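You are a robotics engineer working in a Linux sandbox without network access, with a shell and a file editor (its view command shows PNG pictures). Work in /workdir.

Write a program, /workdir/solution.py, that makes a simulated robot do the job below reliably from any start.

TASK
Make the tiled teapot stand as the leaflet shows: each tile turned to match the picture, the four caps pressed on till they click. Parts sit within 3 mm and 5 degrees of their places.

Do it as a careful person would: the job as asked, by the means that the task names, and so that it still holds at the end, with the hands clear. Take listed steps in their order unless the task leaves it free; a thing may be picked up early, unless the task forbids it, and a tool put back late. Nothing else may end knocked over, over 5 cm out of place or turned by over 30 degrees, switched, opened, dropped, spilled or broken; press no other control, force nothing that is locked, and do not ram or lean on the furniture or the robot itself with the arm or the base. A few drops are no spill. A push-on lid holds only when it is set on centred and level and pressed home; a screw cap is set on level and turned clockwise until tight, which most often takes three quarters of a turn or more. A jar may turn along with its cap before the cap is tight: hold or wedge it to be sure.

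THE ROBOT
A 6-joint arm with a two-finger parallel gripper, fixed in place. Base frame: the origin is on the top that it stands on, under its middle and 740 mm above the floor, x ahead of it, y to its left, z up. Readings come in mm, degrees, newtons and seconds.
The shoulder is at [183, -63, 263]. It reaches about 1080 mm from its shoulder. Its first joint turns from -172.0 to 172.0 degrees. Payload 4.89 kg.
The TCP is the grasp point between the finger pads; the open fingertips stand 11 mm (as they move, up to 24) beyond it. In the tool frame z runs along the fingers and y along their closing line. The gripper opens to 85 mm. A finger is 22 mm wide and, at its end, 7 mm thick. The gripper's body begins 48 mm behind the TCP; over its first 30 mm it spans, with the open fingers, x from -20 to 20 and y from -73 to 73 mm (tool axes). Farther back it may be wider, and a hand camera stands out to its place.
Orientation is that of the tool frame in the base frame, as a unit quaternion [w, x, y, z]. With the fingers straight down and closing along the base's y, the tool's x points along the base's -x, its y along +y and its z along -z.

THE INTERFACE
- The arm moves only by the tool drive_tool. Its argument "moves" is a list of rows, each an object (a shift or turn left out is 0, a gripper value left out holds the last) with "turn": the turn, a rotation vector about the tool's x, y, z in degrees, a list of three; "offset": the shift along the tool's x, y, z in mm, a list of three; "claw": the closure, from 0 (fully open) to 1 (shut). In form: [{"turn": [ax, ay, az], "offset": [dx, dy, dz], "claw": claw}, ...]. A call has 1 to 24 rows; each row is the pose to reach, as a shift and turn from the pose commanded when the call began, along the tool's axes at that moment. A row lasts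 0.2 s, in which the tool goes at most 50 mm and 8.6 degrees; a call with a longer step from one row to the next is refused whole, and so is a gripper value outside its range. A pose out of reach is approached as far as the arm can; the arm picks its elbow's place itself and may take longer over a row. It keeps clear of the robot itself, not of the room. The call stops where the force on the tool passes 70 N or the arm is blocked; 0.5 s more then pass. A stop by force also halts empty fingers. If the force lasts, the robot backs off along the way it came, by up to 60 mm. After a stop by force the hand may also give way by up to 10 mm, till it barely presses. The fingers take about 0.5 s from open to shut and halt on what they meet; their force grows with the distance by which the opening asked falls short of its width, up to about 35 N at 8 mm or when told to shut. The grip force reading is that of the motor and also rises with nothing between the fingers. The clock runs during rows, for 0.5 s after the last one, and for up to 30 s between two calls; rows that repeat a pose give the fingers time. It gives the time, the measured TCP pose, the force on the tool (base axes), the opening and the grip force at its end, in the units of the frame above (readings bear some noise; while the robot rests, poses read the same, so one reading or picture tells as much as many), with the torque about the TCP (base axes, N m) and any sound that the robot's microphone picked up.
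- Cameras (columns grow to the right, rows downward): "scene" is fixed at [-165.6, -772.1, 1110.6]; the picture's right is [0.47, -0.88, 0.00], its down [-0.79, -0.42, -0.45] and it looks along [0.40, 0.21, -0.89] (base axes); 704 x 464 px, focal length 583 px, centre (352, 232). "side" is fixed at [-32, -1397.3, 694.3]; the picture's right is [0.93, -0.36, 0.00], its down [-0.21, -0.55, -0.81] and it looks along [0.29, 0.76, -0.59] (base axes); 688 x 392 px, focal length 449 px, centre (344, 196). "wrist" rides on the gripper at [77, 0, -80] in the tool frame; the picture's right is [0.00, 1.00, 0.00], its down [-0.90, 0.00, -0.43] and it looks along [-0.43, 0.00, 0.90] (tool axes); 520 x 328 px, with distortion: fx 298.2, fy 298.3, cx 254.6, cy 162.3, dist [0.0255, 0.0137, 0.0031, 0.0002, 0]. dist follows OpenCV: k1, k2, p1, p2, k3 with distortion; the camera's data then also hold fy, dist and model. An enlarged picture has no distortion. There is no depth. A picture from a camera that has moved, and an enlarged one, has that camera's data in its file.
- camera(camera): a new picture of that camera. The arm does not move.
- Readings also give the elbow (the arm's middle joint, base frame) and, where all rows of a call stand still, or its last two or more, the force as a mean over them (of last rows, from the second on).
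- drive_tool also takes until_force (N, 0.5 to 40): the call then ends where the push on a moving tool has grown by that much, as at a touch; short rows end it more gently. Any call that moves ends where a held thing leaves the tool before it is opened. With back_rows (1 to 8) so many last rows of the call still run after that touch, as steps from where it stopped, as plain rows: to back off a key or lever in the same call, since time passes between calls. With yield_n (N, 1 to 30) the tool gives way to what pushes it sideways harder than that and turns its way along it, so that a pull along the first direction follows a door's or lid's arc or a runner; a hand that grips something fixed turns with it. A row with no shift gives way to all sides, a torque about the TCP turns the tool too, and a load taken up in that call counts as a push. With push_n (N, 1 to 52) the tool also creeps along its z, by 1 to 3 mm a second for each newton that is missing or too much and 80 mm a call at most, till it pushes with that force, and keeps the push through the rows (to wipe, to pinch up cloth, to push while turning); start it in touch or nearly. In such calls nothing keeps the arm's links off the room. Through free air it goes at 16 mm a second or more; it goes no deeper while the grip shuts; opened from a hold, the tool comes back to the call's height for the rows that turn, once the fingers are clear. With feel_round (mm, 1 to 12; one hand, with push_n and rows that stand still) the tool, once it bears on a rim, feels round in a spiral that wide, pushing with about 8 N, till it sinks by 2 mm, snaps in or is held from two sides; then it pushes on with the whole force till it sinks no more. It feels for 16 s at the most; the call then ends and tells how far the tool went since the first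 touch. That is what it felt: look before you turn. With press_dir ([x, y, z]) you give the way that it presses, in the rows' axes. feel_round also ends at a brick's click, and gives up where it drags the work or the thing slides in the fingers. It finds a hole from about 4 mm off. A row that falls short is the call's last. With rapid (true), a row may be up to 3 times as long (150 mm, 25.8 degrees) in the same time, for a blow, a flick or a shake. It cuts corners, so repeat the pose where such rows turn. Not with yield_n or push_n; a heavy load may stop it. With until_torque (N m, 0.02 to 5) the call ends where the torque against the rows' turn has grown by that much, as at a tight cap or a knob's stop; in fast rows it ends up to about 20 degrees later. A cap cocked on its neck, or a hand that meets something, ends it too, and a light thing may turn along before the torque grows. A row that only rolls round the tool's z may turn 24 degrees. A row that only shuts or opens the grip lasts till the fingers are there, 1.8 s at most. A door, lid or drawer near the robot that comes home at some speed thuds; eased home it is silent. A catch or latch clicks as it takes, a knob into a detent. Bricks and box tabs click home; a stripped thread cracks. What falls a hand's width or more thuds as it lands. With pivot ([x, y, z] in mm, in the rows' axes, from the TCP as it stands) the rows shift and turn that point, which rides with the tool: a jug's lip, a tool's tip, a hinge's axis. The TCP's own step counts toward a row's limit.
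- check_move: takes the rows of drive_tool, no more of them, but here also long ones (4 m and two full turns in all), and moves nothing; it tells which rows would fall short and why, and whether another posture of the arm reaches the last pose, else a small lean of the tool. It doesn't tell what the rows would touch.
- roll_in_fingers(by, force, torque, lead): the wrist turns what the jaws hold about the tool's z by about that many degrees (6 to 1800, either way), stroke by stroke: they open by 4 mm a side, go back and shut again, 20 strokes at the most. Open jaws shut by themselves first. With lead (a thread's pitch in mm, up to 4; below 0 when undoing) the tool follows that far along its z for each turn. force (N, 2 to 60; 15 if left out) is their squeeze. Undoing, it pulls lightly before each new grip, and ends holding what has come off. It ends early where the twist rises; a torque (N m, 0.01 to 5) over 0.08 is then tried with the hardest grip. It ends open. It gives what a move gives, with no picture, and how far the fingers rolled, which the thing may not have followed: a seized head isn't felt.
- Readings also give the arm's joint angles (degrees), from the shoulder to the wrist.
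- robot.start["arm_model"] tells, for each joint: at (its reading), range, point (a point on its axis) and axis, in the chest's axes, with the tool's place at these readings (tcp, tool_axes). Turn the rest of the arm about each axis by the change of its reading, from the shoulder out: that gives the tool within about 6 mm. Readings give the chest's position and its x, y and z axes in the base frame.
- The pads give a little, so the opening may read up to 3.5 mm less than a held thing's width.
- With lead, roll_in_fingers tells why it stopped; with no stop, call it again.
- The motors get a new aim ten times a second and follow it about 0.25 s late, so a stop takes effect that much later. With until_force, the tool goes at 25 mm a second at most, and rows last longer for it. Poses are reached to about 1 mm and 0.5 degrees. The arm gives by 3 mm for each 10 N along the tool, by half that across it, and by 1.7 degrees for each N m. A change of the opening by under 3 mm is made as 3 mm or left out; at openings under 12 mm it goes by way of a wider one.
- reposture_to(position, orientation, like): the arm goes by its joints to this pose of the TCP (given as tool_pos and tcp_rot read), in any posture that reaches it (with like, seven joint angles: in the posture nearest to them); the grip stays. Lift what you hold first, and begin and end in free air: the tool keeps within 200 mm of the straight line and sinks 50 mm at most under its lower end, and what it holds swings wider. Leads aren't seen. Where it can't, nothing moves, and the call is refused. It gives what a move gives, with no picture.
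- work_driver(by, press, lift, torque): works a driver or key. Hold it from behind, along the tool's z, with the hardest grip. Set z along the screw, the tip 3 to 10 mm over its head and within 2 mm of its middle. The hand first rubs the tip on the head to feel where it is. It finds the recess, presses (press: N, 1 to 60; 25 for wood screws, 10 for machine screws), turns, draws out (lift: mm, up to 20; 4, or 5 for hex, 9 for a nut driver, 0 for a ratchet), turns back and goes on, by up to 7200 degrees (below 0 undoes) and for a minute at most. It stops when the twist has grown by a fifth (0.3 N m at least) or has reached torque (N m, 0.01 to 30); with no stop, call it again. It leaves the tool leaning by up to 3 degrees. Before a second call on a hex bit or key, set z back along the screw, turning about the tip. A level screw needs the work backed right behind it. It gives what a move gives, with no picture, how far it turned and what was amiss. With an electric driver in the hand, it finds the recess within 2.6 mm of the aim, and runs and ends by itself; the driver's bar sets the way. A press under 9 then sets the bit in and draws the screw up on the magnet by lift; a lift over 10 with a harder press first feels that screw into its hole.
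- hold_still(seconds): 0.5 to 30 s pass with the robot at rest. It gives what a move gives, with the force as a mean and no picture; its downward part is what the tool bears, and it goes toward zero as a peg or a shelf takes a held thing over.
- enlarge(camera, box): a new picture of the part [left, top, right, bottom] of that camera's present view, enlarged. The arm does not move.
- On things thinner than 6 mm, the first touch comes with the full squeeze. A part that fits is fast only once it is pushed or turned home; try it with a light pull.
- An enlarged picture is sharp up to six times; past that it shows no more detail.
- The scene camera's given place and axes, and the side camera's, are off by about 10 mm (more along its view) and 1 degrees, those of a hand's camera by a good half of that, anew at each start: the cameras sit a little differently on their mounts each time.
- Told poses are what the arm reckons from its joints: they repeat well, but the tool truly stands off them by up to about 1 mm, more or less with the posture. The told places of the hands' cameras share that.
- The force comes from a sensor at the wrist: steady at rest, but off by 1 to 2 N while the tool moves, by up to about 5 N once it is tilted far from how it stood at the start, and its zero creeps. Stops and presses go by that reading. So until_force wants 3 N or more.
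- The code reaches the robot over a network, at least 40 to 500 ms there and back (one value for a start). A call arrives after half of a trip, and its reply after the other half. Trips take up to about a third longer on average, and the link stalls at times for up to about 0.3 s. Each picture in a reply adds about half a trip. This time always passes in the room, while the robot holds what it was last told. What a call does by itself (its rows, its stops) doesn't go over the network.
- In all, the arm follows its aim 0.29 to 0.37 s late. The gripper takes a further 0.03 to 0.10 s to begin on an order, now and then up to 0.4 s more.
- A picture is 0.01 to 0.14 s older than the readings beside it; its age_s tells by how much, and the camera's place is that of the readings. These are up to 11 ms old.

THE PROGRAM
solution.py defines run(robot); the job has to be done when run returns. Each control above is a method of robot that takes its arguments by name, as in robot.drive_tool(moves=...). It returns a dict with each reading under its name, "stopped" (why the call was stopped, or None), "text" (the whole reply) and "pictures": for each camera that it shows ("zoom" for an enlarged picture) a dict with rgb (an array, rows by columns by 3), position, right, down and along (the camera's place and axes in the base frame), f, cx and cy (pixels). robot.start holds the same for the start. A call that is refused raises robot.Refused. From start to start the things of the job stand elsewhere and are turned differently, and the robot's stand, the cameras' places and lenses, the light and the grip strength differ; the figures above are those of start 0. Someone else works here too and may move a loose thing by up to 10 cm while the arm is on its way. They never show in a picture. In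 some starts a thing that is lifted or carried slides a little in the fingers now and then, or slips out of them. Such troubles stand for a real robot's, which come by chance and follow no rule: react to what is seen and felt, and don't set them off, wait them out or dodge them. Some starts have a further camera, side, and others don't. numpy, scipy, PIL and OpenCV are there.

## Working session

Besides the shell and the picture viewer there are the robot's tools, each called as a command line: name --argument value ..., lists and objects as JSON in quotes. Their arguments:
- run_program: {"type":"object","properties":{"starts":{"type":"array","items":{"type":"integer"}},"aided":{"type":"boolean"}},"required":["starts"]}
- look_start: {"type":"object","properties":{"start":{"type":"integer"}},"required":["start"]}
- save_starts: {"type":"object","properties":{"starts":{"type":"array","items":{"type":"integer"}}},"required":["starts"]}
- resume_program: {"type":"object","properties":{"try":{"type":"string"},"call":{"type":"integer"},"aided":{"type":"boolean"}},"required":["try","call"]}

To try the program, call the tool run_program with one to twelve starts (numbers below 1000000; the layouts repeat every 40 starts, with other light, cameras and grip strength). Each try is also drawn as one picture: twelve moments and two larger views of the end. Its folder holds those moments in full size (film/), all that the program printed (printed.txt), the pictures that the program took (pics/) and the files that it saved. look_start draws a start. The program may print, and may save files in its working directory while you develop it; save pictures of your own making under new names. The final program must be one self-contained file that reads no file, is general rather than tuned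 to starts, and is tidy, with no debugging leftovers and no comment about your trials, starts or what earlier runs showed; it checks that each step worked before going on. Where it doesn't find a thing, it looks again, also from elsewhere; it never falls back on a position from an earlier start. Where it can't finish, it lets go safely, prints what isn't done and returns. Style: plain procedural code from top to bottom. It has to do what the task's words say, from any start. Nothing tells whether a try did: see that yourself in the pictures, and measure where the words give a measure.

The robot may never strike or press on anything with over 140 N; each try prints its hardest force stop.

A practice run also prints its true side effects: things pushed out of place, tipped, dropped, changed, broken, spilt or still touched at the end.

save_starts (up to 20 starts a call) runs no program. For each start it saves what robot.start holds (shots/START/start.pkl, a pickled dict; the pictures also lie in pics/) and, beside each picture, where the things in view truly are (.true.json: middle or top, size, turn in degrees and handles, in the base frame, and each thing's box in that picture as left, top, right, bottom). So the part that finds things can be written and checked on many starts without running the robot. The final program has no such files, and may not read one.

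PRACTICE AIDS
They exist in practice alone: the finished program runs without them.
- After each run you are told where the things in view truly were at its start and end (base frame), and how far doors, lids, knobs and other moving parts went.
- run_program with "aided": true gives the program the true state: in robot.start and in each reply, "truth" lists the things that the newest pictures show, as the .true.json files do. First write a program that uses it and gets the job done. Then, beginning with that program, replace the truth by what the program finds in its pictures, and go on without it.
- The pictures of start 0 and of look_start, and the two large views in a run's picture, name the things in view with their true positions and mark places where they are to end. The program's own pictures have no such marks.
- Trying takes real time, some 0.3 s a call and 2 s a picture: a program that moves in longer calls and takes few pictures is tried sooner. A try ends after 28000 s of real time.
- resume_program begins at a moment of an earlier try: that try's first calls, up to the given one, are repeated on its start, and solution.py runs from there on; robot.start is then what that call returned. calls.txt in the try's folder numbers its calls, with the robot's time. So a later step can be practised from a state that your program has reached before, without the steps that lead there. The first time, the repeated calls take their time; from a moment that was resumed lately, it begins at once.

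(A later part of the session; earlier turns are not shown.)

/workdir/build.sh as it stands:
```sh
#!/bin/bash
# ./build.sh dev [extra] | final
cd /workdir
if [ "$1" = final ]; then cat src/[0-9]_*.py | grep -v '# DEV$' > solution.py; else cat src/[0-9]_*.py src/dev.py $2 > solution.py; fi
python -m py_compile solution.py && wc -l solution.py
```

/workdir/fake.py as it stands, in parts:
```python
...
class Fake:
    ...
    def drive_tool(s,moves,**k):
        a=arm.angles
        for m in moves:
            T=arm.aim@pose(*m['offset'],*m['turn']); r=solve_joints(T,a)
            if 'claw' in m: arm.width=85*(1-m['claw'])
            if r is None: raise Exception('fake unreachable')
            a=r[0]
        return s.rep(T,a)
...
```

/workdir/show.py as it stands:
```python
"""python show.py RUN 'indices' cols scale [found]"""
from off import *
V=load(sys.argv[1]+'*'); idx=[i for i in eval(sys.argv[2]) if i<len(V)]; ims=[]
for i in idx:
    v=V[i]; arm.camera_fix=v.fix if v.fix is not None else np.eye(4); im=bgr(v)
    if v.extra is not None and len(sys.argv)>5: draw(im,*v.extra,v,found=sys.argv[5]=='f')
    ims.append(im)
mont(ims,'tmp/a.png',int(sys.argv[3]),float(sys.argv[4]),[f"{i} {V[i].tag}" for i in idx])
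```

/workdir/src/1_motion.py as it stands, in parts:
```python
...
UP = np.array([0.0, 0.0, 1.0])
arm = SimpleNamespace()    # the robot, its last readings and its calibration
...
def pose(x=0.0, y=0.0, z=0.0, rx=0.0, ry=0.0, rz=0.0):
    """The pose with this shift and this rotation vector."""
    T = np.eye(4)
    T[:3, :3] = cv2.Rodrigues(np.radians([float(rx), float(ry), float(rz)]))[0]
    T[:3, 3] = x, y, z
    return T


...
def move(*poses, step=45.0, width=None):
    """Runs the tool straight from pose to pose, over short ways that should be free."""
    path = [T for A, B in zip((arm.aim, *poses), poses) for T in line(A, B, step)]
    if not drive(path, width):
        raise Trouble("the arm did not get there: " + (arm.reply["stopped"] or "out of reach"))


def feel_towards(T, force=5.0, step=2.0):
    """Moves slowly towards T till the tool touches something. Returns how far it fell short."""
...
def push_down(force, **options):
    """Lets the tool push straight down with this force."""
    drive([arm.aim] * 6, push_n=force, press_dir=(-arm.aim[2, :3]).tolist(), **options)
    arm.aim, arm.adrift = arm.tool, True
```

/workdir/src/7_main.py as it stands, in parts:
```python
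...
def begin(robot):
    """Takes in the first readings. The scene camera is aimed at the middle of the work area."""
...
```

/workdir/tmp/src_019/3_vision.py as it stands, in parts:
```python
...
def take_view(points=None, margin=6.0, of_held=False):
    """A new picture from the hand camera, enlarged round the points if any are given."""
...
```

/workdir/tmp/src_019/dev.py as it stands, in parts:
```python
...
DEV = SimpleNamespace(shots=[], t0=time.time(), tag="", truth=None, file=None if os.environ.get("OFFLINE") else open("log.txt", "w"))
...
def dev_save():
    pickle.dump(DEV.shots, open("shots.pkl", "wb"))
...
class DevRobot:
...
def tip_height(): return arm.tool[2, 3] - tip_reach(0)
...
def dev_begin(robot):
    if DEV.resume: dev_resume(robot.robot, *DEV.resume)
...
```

```bash
cd /workdir && awk '$2>=1052 && $2<=1078' runs/021_start17/calls.txt; ./lg 021_start17 1050 1080 150 | sed 's/| truth.*//'; cat > src/x_exp.py <<'E'
def run(robot):
    r = robot.start
    print(r["tool_pos"], r["ft_force"])
    for k in range(16):
        r = robot.drive_tool(moves=[{"offset": [0, 0, 0.25]}, {"offset": [0, 0, 0.5]}])
        print((k + 1) / 2, r["tool_pos"], r["ft_force"], r["stopped"], "snap" in r["text"])
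E
./build.sh dev src/x_exp.py
```

```text
762 1054.2 s drive_tool
763 1054.3 s enlarge
764 1054.6 s check_move
765 1060.2 s drive_tool
766 1063.2 s drive_tool
767 1063.3 s enlarge
768 1064.7 s drive_tool
769 1067.3 s drive_tool
770 1068.4 s drive_tool
771 1070.0 s drive_tool
772 1070.1 s check_move
773 1071.6 s drive_tool
774 1074.1 s drive_tool
775 1075.4 s drive_tool
776 1077.2 s drive_tool
777 1077.3 s check_move
[1063|187] held [ 0.01 -0.11 0. ] [-0.02 -0.01 -0.06] at [ 0.01 0.06 20.42] q 1.0 w 15.5 
[1065|187] lined up 0 [ 0.22 -0.08 0.2 -0.05]
[1067|187] lowered [ 0.3 -0.1 1.48 0.04 -0.05 -0.09] F [-0.3 0. 1.4] [0.0, -0.05, -0.03]
[1074|187] cap top 42.28 [ 0. -0.2 1.5]
[1075|187] !! heard: snap | stopped in row 4: the force on the tool passed its limit at 93 N (the readings are from after the stop); the commanded pos
[1075|187] pressed 18 42.18 [-1.2 -0.3 1.9]
[1077|187] ===== cap [-82. 82.] call 776
1698 solution.py
```

resume_program --try "021_start17" --call 774 --aided true

```text
start 17: the program ran to its end; ended at 1095 s after 16 calls; force stops 3, the hardest at 82 N; side effects: ts cap3 is still touched; picture: runs/022_start17/film.png
truly, at the start (base frame, mm): slate base middle [329.0, 74.0, 18.0], turned -50.0 degrees; flower tile middle [181.0, 257.0, 16.0], turned -42.0 degrees; border tile middle [-4.0, 315.0, 16.0], turned 43.0 degrees; corner tile middle [184.0, 382.0, 16.0], turned -47.0 degrees; border tile middle [24.0, 402.0, 16.0], turned -132.0 degrees; corner tile middle [57.0, 255.0, 16.0], turned 47.0 degrees; border tile middle [246.0, 297.0, 16.0], turned 41.0 degrees; corner tile middle [64.0, 347.0, 16.0], turned -143.0 degrees; border tile middle [98.0, 489.0, 14.0], turned 146.0 degrees; corner tile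 middle [120.0, 218.0, 16.0], turned -167.0 degrees; frame rail middle [505.0, -122.0, 16.0], turned -44.0 degrees; frame rail middle [541.0, -84.0, 16.0], turned -44.0 degrees; frame rail middle [580.0, -43.0, 16.0], turned -44.0 degrees; frame rail middle [616.0, -5.0, 16.0], turned -44.0 degrees; corner cap middle [373.0, -84.0, 15.0], turned -42.0 degrees; corner cap middle [522.0, -253.0, 15.0], turned -159.0 degrees
truly, at the end (base frame, mm): slate base middle [329.0, 74.0, 18.0], turned -50.0 degrees; flower tile middle [330.0, 74.0, 21.0], turned -50.0 degrees; border tile middle [367.0, 104.0, 21.0], turned 130.0 degrees; corner tile middle [398.0, 67.0, 21.0], turned 130.0 degrees; border tile middle [299.0, 111.0, 21.0], turned -140.0 degrees; corner tile middle [262.0, 81.0, 21.0], turned -50.0 degrees; border tile middle [360.0, 37.0, 21.0], turned 40.0 degrees; corner tile middle [336.0, 142.0, 21.0], turned -140.0 degrees; border tile middle [293.0, 43.0, 21.0], turned -50.0 degrees; corner tile middle [324.0, 6.0, 21.0], turned 40.0 degrees; frame rail middle [277.0, 137.0, 21.0], turned -140.0 degrees; frame rail middle [382.0, 11.0, 21.0], turned -140.0 degrees; frame rail middle [266.0, 21.0, 21.0], turned -50.0 degrees; frame rail middle [392.0, 126.0, 21.0], turned -50.0 degrees; corner cap middle [373.0, -84.0, 15.0], turned -42.0 degrees; corner cap middle [522.0, -253.0, 15.0], turned -159.0 degrees
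[340.1, 189.9, 66.1] [0.0, -0.2, 1.5]
0.5 [340.1, 189.8, 66.1] [-0.4, -0.3, 1.7] None False
1.0 [340.0, 188.9, 66.5] [-0.9, 0.2, 2.0] None True
1.5 [339.8, 189.0, 66.6] [-1.1, 0.0, 1.4] stopped in row 2: the force on the tool passed its limit at 78 N (the readings are from after the stop); the commanded pose is now the measured one False
2.0 [339.9, 189.1, 66.4] [-0.2, -0.3, 0.5] None False
2.5 [340.2, 189.2, 66.3] [-0.5, -0.4, 4.5] None False
3.0 [340.2, 189.2, 66.7] [-0.1, 0.1, 2.5] None False
3.5 [340.4, 189.3, 66.4] [0.0, 0.2, 4.7] None False
4.0 [340.8, 189.5, 66.6] [-0.5, -0.7, 1.6] stopped in row 2: the force on the tool passed its limit at 82 N (the readings are from after the stop); the commanded pose is now the measured one False
4.5 [341.0, 189.5, 66.1] [-0.8, -0.5, 0.6] None False
5.0 [341.0, 189.6, 66.0] [-1.4, 0.7, 10.0] None False
5.5 [340.9, 189.7, 66.5] [-0.2, -0.3, 2.5] None False
6.0 [340.8, 189.7, 66.4] [-0.3, 0.3, 2.6] None False
6.5 [340.6, 189.6, 66.2] [0.1, -0.7, 1.5] None False
7.0 [340.6, 189.7, 66.2] [0.6, 0.0, 0.8] None False
7.5 [341.1, 189.8, 66.1] [4.0, 1.7, 4.7] None False
8.0 [340.6, 189.7, 66.7] [-0.7, -0.4, 1.8] stopped in row 2: the force on the tool passed its limit at 70 N (the readings are from after the stop); the commanded pose is now the measured one False
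```

```bash
cd /workdir && cat > src/x_exp.py <<'E'
DEV.resume = ("021_start17", 776)
def run(robot):
    robot = DevRobot(robot); begin(robot); dev_begin(robot)
    try:
        arm.aim = arm.tool; P = arm.tool.copy()
        def look():
            move(pose(z=45) @ P, step=10)
            take_view(P[None, :3, 3] - 30 * UP, 14)
            print([(t["name"], t["centre"], t["tilt"]) for t in DEV.shots[-1]["truth"] if "cap" in t["name"]])
        look()
        for k in range(3):
            move(pose(z=10) @ P, step=10); feel_towards(pose(z=-10) @ P, 4); print("top", tip_height(), arm.force, arm.clicks, arm.width)
            push_down(18); print("pushed", tip_height(), arm.force, arm.clicks, arm.reply["stopped"], arm.width)
            look()
    finally:
        dev_save()
E
./build.sh dev src/x_exp.py
```

```text
1708 solution.py
```

resume_program --try "021_start17" --call 774 --aided true

```text
start 17: the program ran to its end; ended at 1099 s after 18 calls; force stops 0; side effects: none; picture: runs/023_start17/film.png
truly, at the start (base frame, mm): slate base middle [329.0, 74.0, 18.0], turned -50.0 degrees; flower tile middle [181.0, 257.0, 16.0], turned -42.0 degrees; border tile middle [-4.0, 315.0, 16.0], turned 43.0 degrees; corner tile middle [184.0, 382.0, 16.0], turned -47.0 degrees; border tile middle [24.0, 402.0, 16.0], turned -132.0 degrees; corner tile middle [57.0, 255.0, 16.0], turned 47.0 degrees; border tile middle [246.0, 297.0, 16.0], turned 41.0 degrees; corner tile middle [64.0, 347.0, 16.0], turned -143.0 degrees; border tile middle [98.0, 489.0, 14.0], turned 146.0 degrees; corner tile middle [120.0, 218.0, 16.0], turned -167.0 degrees; frame rail middle [505.0, -122.0, 16.0], turned -44.0 degrees; frame rail middle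 [541.0, -84.0, 16.0], turned -44.0 degrees; frame rail middle [580.0, -43.0, 16.0], turned -44.0 degrees; frame rail middle [616.0, -5.0, 16.0], turned -44.0 degrees; corner cap middle [373.0, -84.0, 15.0], turned -42.0 degrees; corner cap middle [522.0, -253.0, 15.0], turned -159.0 degrees
truly, at the end (base frame, mm): slate base middle [329.0, 74.0, 18.0], turned -50.0 degrees; flower tile middle [330.0, 74.0, 21.0], turned -50.0 degrees; border tile middle [367.0, 104.0, 21.0], turned 130.0 degrees; corner tile middle [398.0, 67.0, 21.0], turned 130.0 degrees; border tile middle [299.0, 111.0, 21.0], turned -140.0 degrees; corner tile middle [262.0, 81.0, 21.0], turned -50.0 degrees; border tile middle [360.0, 37.0, 21.0], turned 40.0 degrees; corner tile middle [336.0, 142.0, 21.0], turned -140.0 degrees; border tile middle [293.0, 43.0, 21.0], turned -50.0 degrees; corner tile middle [324.0, 6.0, 21.0], turned 40.0 degrees; frame rail middle [277.0, 137.0, 21.0], turned -140.0 degrees; frame rail middle [382.0, 11.0, 21.0], turned -140.0 degrees; frame rail middle [266.0, 21.0, 21.0], turned -50.0 degrees; frame rail middle [392.0, 126.0, 21.0], turned -50.0 degrees; corner cap middle [373.0, -84.0, 15.0], turned -42.0 degrees; corner cap middle [522.0, -253.0, 15.0], turned -159.0 degrees
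[('corner cap', [373.0, -84.0, 15.0], 0), ('corner cap', [522.0, -253.0, 15.0], 0)]
top 42.08496241098578 [-0.1  0.3  0.8] 2 0.0
pushed 41.98496241098579 [-4.5 -0.7 19.9] 2 None 0.0
[('corner cap', [373.0, -84.0, 15.0], 0), ('corner cap', [522.0, -253.0, 15.0], 0)]
top 42.48496241098579 [0.  0.  1.4] 2 0.0
pushed 42.38496241098578 [-4.3 -0.7 20.3] 2 None 0.0
[('corner cap', [373.0, -84.0, 15.0], 0), ('corner cap', [522.0, -253.0, 15.0], 0)]
top 42.08496241098578 [-0.4  0.1  1.2] 2 0.0
pushed 42.08496241098578 [-4.8 -0.8 20. ] 2 None 0.0
[('corner cap', [373.0, -84.0, 15.0], 0), ('corner cap', [522.0, -253.0, 15.0], 0)]
```

```bash
cd /workdir && python show.py 023_start17 '[0,1,3]' 3 1 f
```

```text
(no output)
```

View /workdir/tmp/a.png

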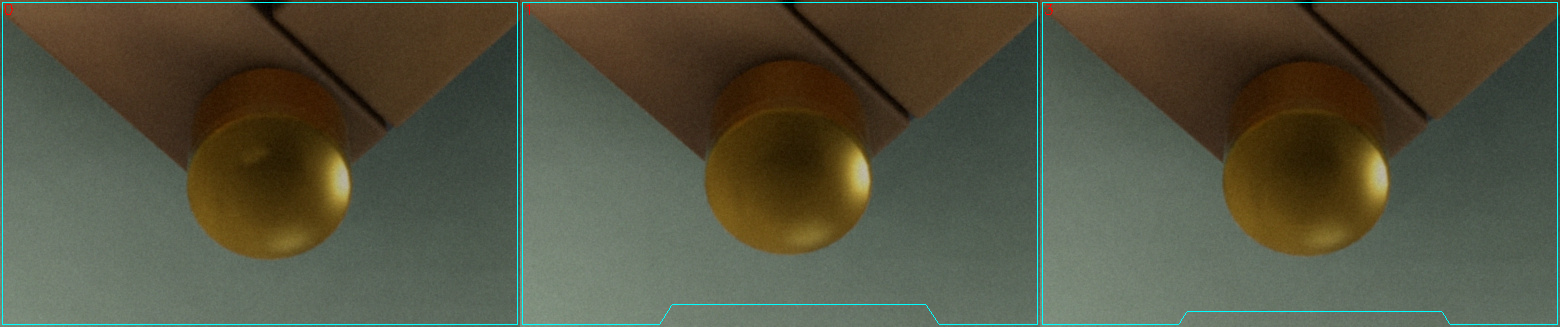

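```bash
cd /workdir && wc -l src/*.py && cat build.sh && cat src/1_motion.py
```

```text
  436 src/1_motion.py
  133 src/2_shapes.py
  158 src/3_vision.py
   91 src/4_spot.py
  289 src/5_look.py
  429 src/6_handle.py
  105 src/7_main.py
   33 src/collect.py
   51 src/dev.py
   16 src/x_exp.py
 1741 total
#!/bin/bash
# ./build.sh dev [extra] | final
cd /workdir
if [ "$1" = final ]; then cat src/[0-9]_*.py | grep -v '# DEV$' > solution.py; else cat src/[0-9]_*.py src/dev.py $2 > solution.py; fi
python -m py_compile solution.py && wc -l solution.py
"""Assembles the tiled teapot stand in the leaflet's order.

Lengths are in mm and angles in degrees. A pose is a 4 x 4 matrix, in the robot's
base frame unless it is said to be in another one.
"""
import re
from functools import lru_cache
from itertools import product, takewhile
from types import SimpleNamespace

import cv2
import numpy as np
from scipy.ndimage import gaussian_filter1d
from scipy.spatial.transform import Rotation

OPEN = 85.0                # the gripper's widest opening
FINGER_HALF = 11.0         # half a finger's width
TRAVEL_Z = 90.0            # height of the TCP at which a held part clears the stand
SURVEY_Z = 330.0           # height of the TCP at which the hand clears the leaflet
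POST = (-110.0, -135.0)    # where the mast on the robot's pedestal stands
COLUMN = 72.0              # the radius of the robot's foot
BASE_TOP, BOARD_TOP = 14.0, 9.0
PIN_AT, TILE_PITCH = 82.0, 48.0
LEAFLET_LEAN = 30.0
UP = np.array([0.0, 0.0, 1.0])

arm = SimpleNamespace()    # the robot, its last readings and its calibration
room = SimpleNamespace()   # what has been seen on the table


class Trouble(Exception):
    """A step did not work out."""


# ---------------------------------------------------------------- geometry

def pose(x=0.0, y=0.0, z=0.0, rx=0.0, ry=0.0, rz=0.0):
    """The pose with this shift and this rotation vector."""
    T = np.eye(4)
    T[:3, :3] = cv2.Rodrigues(np.radians([float(rx), float(ry), float(rz)]))[0]
    T[:3, 3] = x, y, z
    return T


def numbers(T):
    """The shift and rotation vector of a pose."""
    return np.r_[T[:3, 3], Rotation.from_matrix(T[:3, :3]).as_rotvec(degrees=True)]


def inv(T):
    return np.linalg.inv(T)


def apply(T, points):
    return np.asarray(points, float) @ T[:3, :3].T + T[:3, 3]


def length(v):
    return np.linalg.norm(v, axis=-1)


def unit(v):
    return v / (length(v)[..., None] + 1e-12)


def wrap(angle, period=360.0):
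    return (angle + period / 2) % period - period / 2


def bearing(v):
    return np.degrees(np.arctan2(v[1], v[0]))


def heading(T):
    """Where the x axis of a pose points, seen from above."""
    return bearing(T[:2, 0])


def tilt(T):
    """The angle between the z axis of a pose and straight up."""
    return np.degrees(np.arccos(np.clip(T[2, 2], -1, 1)))


def apart(A, B):
    """The distance between two poses, seen from above."""
    return length(A[:2, 3] - B[:2, 3])


def downward(place, yaw, lean=(0, 0, 0)):
    """The tool pose with the fingers down and the camera towards yaw, then leant over."""
    return pose(*place, *lean) @ pose(rz=yaw) @ pose(rx=180)


def yaw_and_lean(T):
    """The yaw and lean with which downward gives a tool pose."""
    lean = unit(np.cross(T[:3, 2], UP)) * (180 - tilt(T))
    return heading(pose(0, 0, 0, *-lean) @ T), lean


def at_height(T, z):
    return pose(z=z - T[2, 3]) @ T


def box_corners(low, high):
    return np.array(list(product(*zip(low, high))), float)


def box_distance(points, low, high):
    """How far points lie outside a box; below zero inside it."""
    beyond = np.maximum(np.subtract(low, points), np.subtract(points, high))
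    return length(np.maximum(beyond, 0)) + np.minimum(beyond.max(-1), 0)


# ---------------------------------------------------------------- the arm's shape

def tip_reach(width):
    """How far the fingertips stand beyond the TCP at this opening."""
    return np.sqrt(57.15 ** 2 - (width / 2 - 5.7) ** 2) - 32.95


def arm_frames(angles):
    """A point on each joint's axis, the axes and the tool pose at these joint angles."""
    model = arm.model
    T, points, axes = pose(*arm.chest), [], []
    for point, axis, turn in zip(model["point"], model["axis"], angles - model["at"]):
        points.append(apply(T, point))
        axes.append(T[:3, :3] @ axis)
        step = pose(0, 0, 0, *(axis * turn))
        step[:3, 3] = point - step[:3, :3] @ point
        T = T @ step
    tool = pose(*model["tcp"])
    tool[:3, :3] = model["tool_axes"].T
    return np.array(points), np.array(axes), T @ tool


def solve_joints(T, angles):
    """Joint angles near the given ones that reach T, with the joints' places and axes; or None."""
    for _ in range(25):
        points, axes, tool = arm_frames(angles)
        turn = cv2.Rodrigues(T[:3, :3] @ tool[:3, :3].T)[0].ravel()
        miss = np.r_[T[:3, 3] - tool[:3, 3], 200 * turn]
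        if length(miss) < 0.3:
            low, high = arm.model["range"].T
            inside = (low == high) | ((angles > low + 2) & (angles < high - 2))
            return (angles, points, axes) if inside.all() else None
        J = np.c_[np.cross(axes, tool[:3, 3] - points), 200 * axes].T
        step = np.degrees(J.T @ np.linalg.solve(J @ J.T + 4 * np.eye(6), miss))
        angles = angles + step * min(1, 20 / np.abs(step).max())
    return None


def obstacle_distance(points):
    """How far points are from the leaflet's stand and from the robot's pedestal."""
    distance = box_distance(points, (-165, -190, 55), (165, 105, 100))
    if room.leaflet is None:
        return distance
    sheet = box_distance(apply(inv(room.leaflet @ pose(ry=LEAFLET_LEAN)), points), (0, -213, -10), (20, 213, 303))
    prop = box_distance(apply(inv(room.leaflet), points), (100, -213, -10), (195, 213, 150))
    return np.minimum(distance, np.minimum(sheet, prop))


def hand_balls(T, width):
    """The middles and radii of balls that cover the hand; the first six are the fingers."""
    side = width / 2
    balls = [(0, s * y, z, r) for y, z, r in
             ((side + 3, 12, 11), (side + 6, -10, 14), (side + 12, -35, 20), (44, -66, 22)) for s in (-1, 1)]
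    balls = np.array(balls + [(0, 0, -90, 38), (0, 0, -125, 42), (0, 0, -180, 50),
                              (0, 0, -242, 60), (82, 0, -91, 30)], float)
    return apply(T, balls[:, :3]), balls[:, 3]


def hand_room(T, width):
    """The least gap between the hand, with its camera and what it holds, and the obstacles."""
    middles, radii = hand_balls(T, width)
    gap = (np.minimum(obstacle_distance(middles), reach_of(middles) - COLUMN) - radii).min()
    if arm.held:
        half = half_size(arm.held.kind)
        gap = min(gap, obstacle_distance(apply(T @ arm.held.grip, box_corners(-half, half))).min())
    return gap


def hand_height(T):
    """How far the hand's body and camera are above the stand or any part that may lie there."""
    middles, radii = hand_balls(T, 0)
    over_stand = length(middles[:, :2] - room.middle[:2]) < 135 + radii
    return (middles[:, 2] - radii - np.where(over_stand, 41, 23))[6:].min()


def reach_of(places):
    """How far places are from the arm's first joint, seen from above."""
    return length(places[..., :2] - arm.hub)


def to_easy_reach(places):
    """The level way from places to the ring round the robot where the arm works best."""
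    out = (places - np.r_[arm.hub, 0]) * (1, 1, 0)
    return (500 + 70 * arm.side) * unit(out) - out


def arm_room(path, angles):
    """The least gap that the arm's links keep, also from each other, on a path from these joint angles."""
    least = np.inf
    for T in path:
        solved = solve_joints(T, angles)
        if solved is None or least < -15:
            return -np.inf
        angles, points, axes = solved
        shoulder, elbow, wrist1, wrist2 = points[2:6]
        thick = np.r_[np.linspace(shoulder, elbow + 131 * axes[1], 10), [elbow + 20 * axes[1], elbow + 75 * axes[1]]]
        thin = np.r_[np.linspace(elbow, wrist1, 16), np.linspace(wrist1 - 20 * axes[1], wrist2, 5)]
        least = min(least, obstacle_distance(thick).min() - 62, obstacle_distance(thin).min() - 44,
                    thin[:, 2].min() - 85, length(thin[:, :2] - POST).min() - 130,
                    length(apply(T, (0, 0, -230)) - shoulder) - 128, 7 * (158.7 - angles[3]), 4 * (angles[3] - 4))
    return least


def wrist_side():
    """1 if the forearm ends on the robot's side of the tool, -1 if it ends beyond it."""
    return int(np.sign(arm.angles[5]))


def usual_angles(T, side):
    """Rough joint angles that reach T with the elbow up and the wrist on this side."""
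    out = apply(T, (0, 0, -242))[:2] - arm.hub
    first = bearing(out) - np.degrees(np.arcsin(min(1, 134 / length(out))))
    raised = np.degrees(np.arcsin(np.clip((length(out) - 20 - 100 * side) / 817, 0.2, 0.95)))
    half_turn = 90 + 90 * side
    return np.array([first, raised, 0, 180 - 2 * raised, half_turn - raised, 90 * side,
                     wrap(first - yaw_and_lean(T)[0] + half_turn)])


def best_posture(*path):
    """The gap that the links keep on a path, and the wrist's side for it.

    The wrist changes sides only with an empty hand, and all work at a place is done from one side.
    """
    at_stand = length(path[-1][:2, 3] - room.middle[:2]) < 130 and path[-1][2, 3] < 200
    for side in [wrist_side()] if arm.held else [arm.side] if at_stand else sorted({arm.side, 1}):
        gap = arm_room(path, usual_angles(path[0], side))
        if gap > 8:
            break
    return gap, side


def can_be_at(T, width):
    return hand_room(T, width) > 3 and best_posture(T)[0] > 12


def above(T, height, up=UP):
    """The tool pose this far above T; a little aslant where the arm's reach asks for it."""
    poses = [pose(*height * (up + slant * unit(to_easy_reach(T[:3, 3])))) @ T for slant in (0, 0.15, 0.3)]
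    return next((P for P in poses if best_posture(P)[0] > 14), poses[0])


# ---------------------------------------------------------------- moving

def line(A, B, step=45.0, turn=8.0):
    """Poses from A (left out) to B, at most one row apart."""
    move = numbers(inv(A) @ B)
    count = int(max(1, np.ceil(length(move[:3]) / step), np.ceil(length(move[3:]) / turn)))
    return [A @ pose(*(move * (k + 1) / count)) for k in range(count)]


def sweep(A, B, spin, curved, detour, timing):
    """Poses from A to B, straight or curved round the robot, while the hand spins."""
    a, b = complex(*(A[:2, 3] - arm.hub)), complex(*(B[:2, 3] - arm.hub))
    (yaw, lean_a), (_, lean_b) = yaw_and_lean(A), yaw_and_lean(B)
    t = np.linspace(0, 1, 600)
    spot = a + (b - a) * t
    if curved:
        spot = np.interp(t, (0, 1), np.abs([a, b])) * np.exp(1j * np.interp(t, (0, 1), np.angle([a, b])))
    place = np.c_[arm.hub[0] + spot.real, arm.hub[1] + spot.imag, np.interp(t, (0, 1), (A[2, 3], B[2, 3]))]
    place += np.outer(np.interp(t, (0, 0.25, 0.75, 1), (0, 1, 1, 0)), detour)
    turned = spin * np.interp(t, timing, (0, 1))
    effort = np.maximum(length(np.diff(place, axis=0)) / 38,
                        (np.abs(np.diff(turned)) + np.diff(t) * length(lean_b - lean_a)) / 7)
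    effort = np.r_[0, np.cumsum(effort + 1e-6)]
    picks = np.searchsorted(effort, np.linspace(0, effort[-1], int(effort[-1]) + 2)[1:-1])
    return [downward(place[k], yaw + turned[k], lean_a + (lean_b - lean_a) * t[k]) for k in picks] + [B]


def rows_for(path):
    """The rows for a path, with turns that run on past half a circle."""
    rows, turn = [], np.zeros(3)
    for T in path:
        move = numbers(inv(arm.aim) @ T)
        turn = move[3:] - 360 * unit(move[3:]) * (length(move[3:] - turn) > 180)
        rows.append({"offset": move[:3].tolist(), "turn": turn.tolist()})
    return rows


def robot_objection(path):
    """What the robot has against a path, such as that it would meet itself; or nothing."""
    rows = list(takewhile(lambda row: length(row["turn"]) < 290, rows_for(path)))
    picks = np.unique(np.linspace(len(rows) - 1, 0, min(24, len(rows))).round().astype(int))
    text = arm.robot.check_move(moves=[rows[k] for k in picks])["text"]
    if "short by" in text: log("check:", path[-1][:3, 3], text[text.index("("):][:90])  # DEV
    return text if "short by" in text else ""


def note(reply):
    """Keeps the readings of a reply."""
    w, x, y, z = reply["tcp_rot"]
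    arm.tool = pose(*reply["tool_pos"], *Rotation.from_quat([x, y, z, w]).as_rotvec(degrees=True))
    arm.angles = np.array(reply["joint angles"], float)
    arm.width = reply["grip_width"]
    arm.force = np.array(reply["ft_force"], float)
    arm.reply = reply
    arm.clicks += len(re.findall("^heard:.*(snap|click)", reply["text"], re.MULTILINE))
    dev_note(reply)  # DEV


def drive(path, width=None, **options):
    """Runs the tool along a path. Returns False if it was stopped or fell short."""
    for first in range(0, len(path), 24):
        piece = path[first:first + 24]
        rows = rows_for(piece)
        if width is not None:
            rows[0]["claw"] = float(np.clip(1 - width / OPEN, 0, 1))
        note(arm.robot.drive_tool(moves=rows, **options))
        if arm.reply["stopped"] or "out of reach" in arm.reply["text"]:
            arm.aim, arm.adrift = arm.tool, True
            return False
        arm.aim = piece[-1]
    return True


def reposture(T, like=None):
    """Takes the tool by the joints to a pose nearby, in free air. This also gives the robot its aim anew."""
    log("anchor", numbers(inv(T) @ arm.tool))  # DEV
    x, y, z, w = Rotation.from_matrix(T[:3, :3]).as_quat().tolist()
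    like = arm.angles if like is None else like
    try:
        note(arm.robot.reposture_to(position=T[:3, 3].tolist(), orientation=[w, x, y, z], like=like.tolist()))
        arm.aim, arm.adrift = T, False
    except arm.robot.Refused:
        log("REPOSTURE refused")  # DEV
        arm.aim = arm.tool
        move(T, T)


def routes(A, B):
    """Paths from A to B that keep the hand off the obstacles, the simplest first."""
    spin = wrap(yaw_and_lean(B)[0] - yaw_and_lean(A)[0])
    back = -room.leaflet[:3, 0] if room.leaflet is not None else np.zeros(3)
    easy = unit(to_easy_reach((A[:3, 3] + B[:3, 3]) / 2))
    need = min(12, hand_room(A, arm.width) - 1, hand_room(B, arm.width) - 1)
    for detour, timing, curved, turn in product(
            (0 * UP, 50 * (back + UP), 90 * easy + 40 * UP, 130 * UP, 125 * (back + UP), 130 * easy + 260 * UP),
            ((0, 1), (0.3, 0.7), (0, 0.4), (0.6, 1)), (True, False),
            (spin, spin - np.copysign(360, spin))):
        path = sweep(A, B, turn, curved, detour, timing)
        if all(hand_room(T, arm.width) > need and hand_height(T) > 10 for T in path):
            yield path


def at_travel_height(T):
    return above(T, max(0, TRAVEL_Z - T[2, 3], 35 - hand_height(T)))


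def take_route(T, width, onward, gap):
    """Takes the tool up, over and down to T, on a route that leaves the links about this gap, if there is one."""
    start, end = at_travel_height(arm.aim), at_travel_height(T)
    rise = line(arm.aim, start) if start[2, 3] > arm.aim[2, 3] + 1 else []
    need, asked = min(40, gap, arm_room([arm.aim, *rise], arm.angles)) - 6, 0
    for middle in routes(start, end):
        path = rise + middle + line(end, T, step=25)
        if arm_room([*path, *onward], arm.angles) <= need:
            continue
        objection = robot_objection([*path, *onward])
        if not objection:
            if not drive(path + [T], width) and arm.reply["stopped"]:
                raise Trouble("the arm stopped on its way: " + arm.reply["stopped"])
            arrived = arm.aim is T
            if arrived and (arm.adrift or length((arm.tool - T)[:3, 3]) > 1.8):
                reposture(T)
            return arrived
        asked += 1
        if "(row 1:" in objection and (rise or asked > 10):
            place = arm.aim[:3, 3]
            reposture(downward(place + 40 * unit(to_easy_reach(place)) + 70 * UP, yaw_and_lean(arm.aim)[0]))
            raise Trouble("the arm was in its own way")
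        if asked == (2 if "no clear posture" in objection else 14):
            break
    return False


def swing_wrist(side):
    """Swings the wrist over to a side, at a spot well in front of the leaflet."""
    spots = [apply(pose(*arm.hub, rz=turn), (400, 0, 150)) for turn in range(-110, 111, 10)]
    spots = [spot for spot in spots if apply(inv(room.leaflet), spot)[0] < -300]
    for spot in sorted(spots, key=lambda spot: length(spot - room.middle))[:4]:
        yaw = usual_angles(downward(spot, 0), side)[0] + 90
        T = downward(spot, yaw + 180 * (abs(wrap(yaw - yaw_and_lean(arm.aim)[0])) > 90))
        if take_route(T, None, (), 20):
            reposture(T, usual_angles(T, side))
            log("SWUNG", side, spot, arm.angles)  # DEV
            if wrist_side() == side:
                return
    raise Trouble("the wrist cannot be swung over")


def travel(T, width=None, onward=()):
    """Takes the tool to T through free air, if there is a way there and on through the onward poses."""
    if hand_room(T, max(arm.width, width or 0)) < 3:
        return False
    end = at_travel_height(T)
    gap, side = best_posture(end, *line(end, T, step=25), *onward)
    if gap > 8 and side != wrist_side():
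        swing_wrist(side)
    return gap > 8 and take_route(T, width, onward, gap)


def move(*poses, step=45.0, width=None):
    """Runs the tool straight from pose to pose, over short ways that should be free."""
    path = [T for A, B in zip((arm.aim, *poses), poses) for T in line(A, B, step)]
    if not drive(path, width):
        raise Trouble("the arm did not get there: " + (arm.reply["stopped"] or "out of reach"))


def feel_towards(T, force=5.0, step=2.0):
    """Moves slowly towards T till the tool touches something. Returns how far it fell short."""
    way, adrift = unit((T - arm.aim)[:3, 3]), arm.adrift
    if drive(line(arm.aim, T, step=step), until_force=force):
        return 0.0
    if "as was asked" not in (arm.reply["stopped"] or ""):
        raise Trouble("the arm did not get there: " + (arm.reply["stopped"] or "out of reach"))
    short = way @ (T - arm.tool)[:3, 3]
    arm.aim, arm.adrift = pose(*-short * way) @ T, adrift
    return short


def push_down(force, **options):
    """Lets the tool push straight down with this force."""
    drive([arm.aim] * 6, push_n=force, press_dir=(-arm.aim[2, :3]).tolist(), **options)
    arm.aim, arm.adrift = arm.tool, True
```

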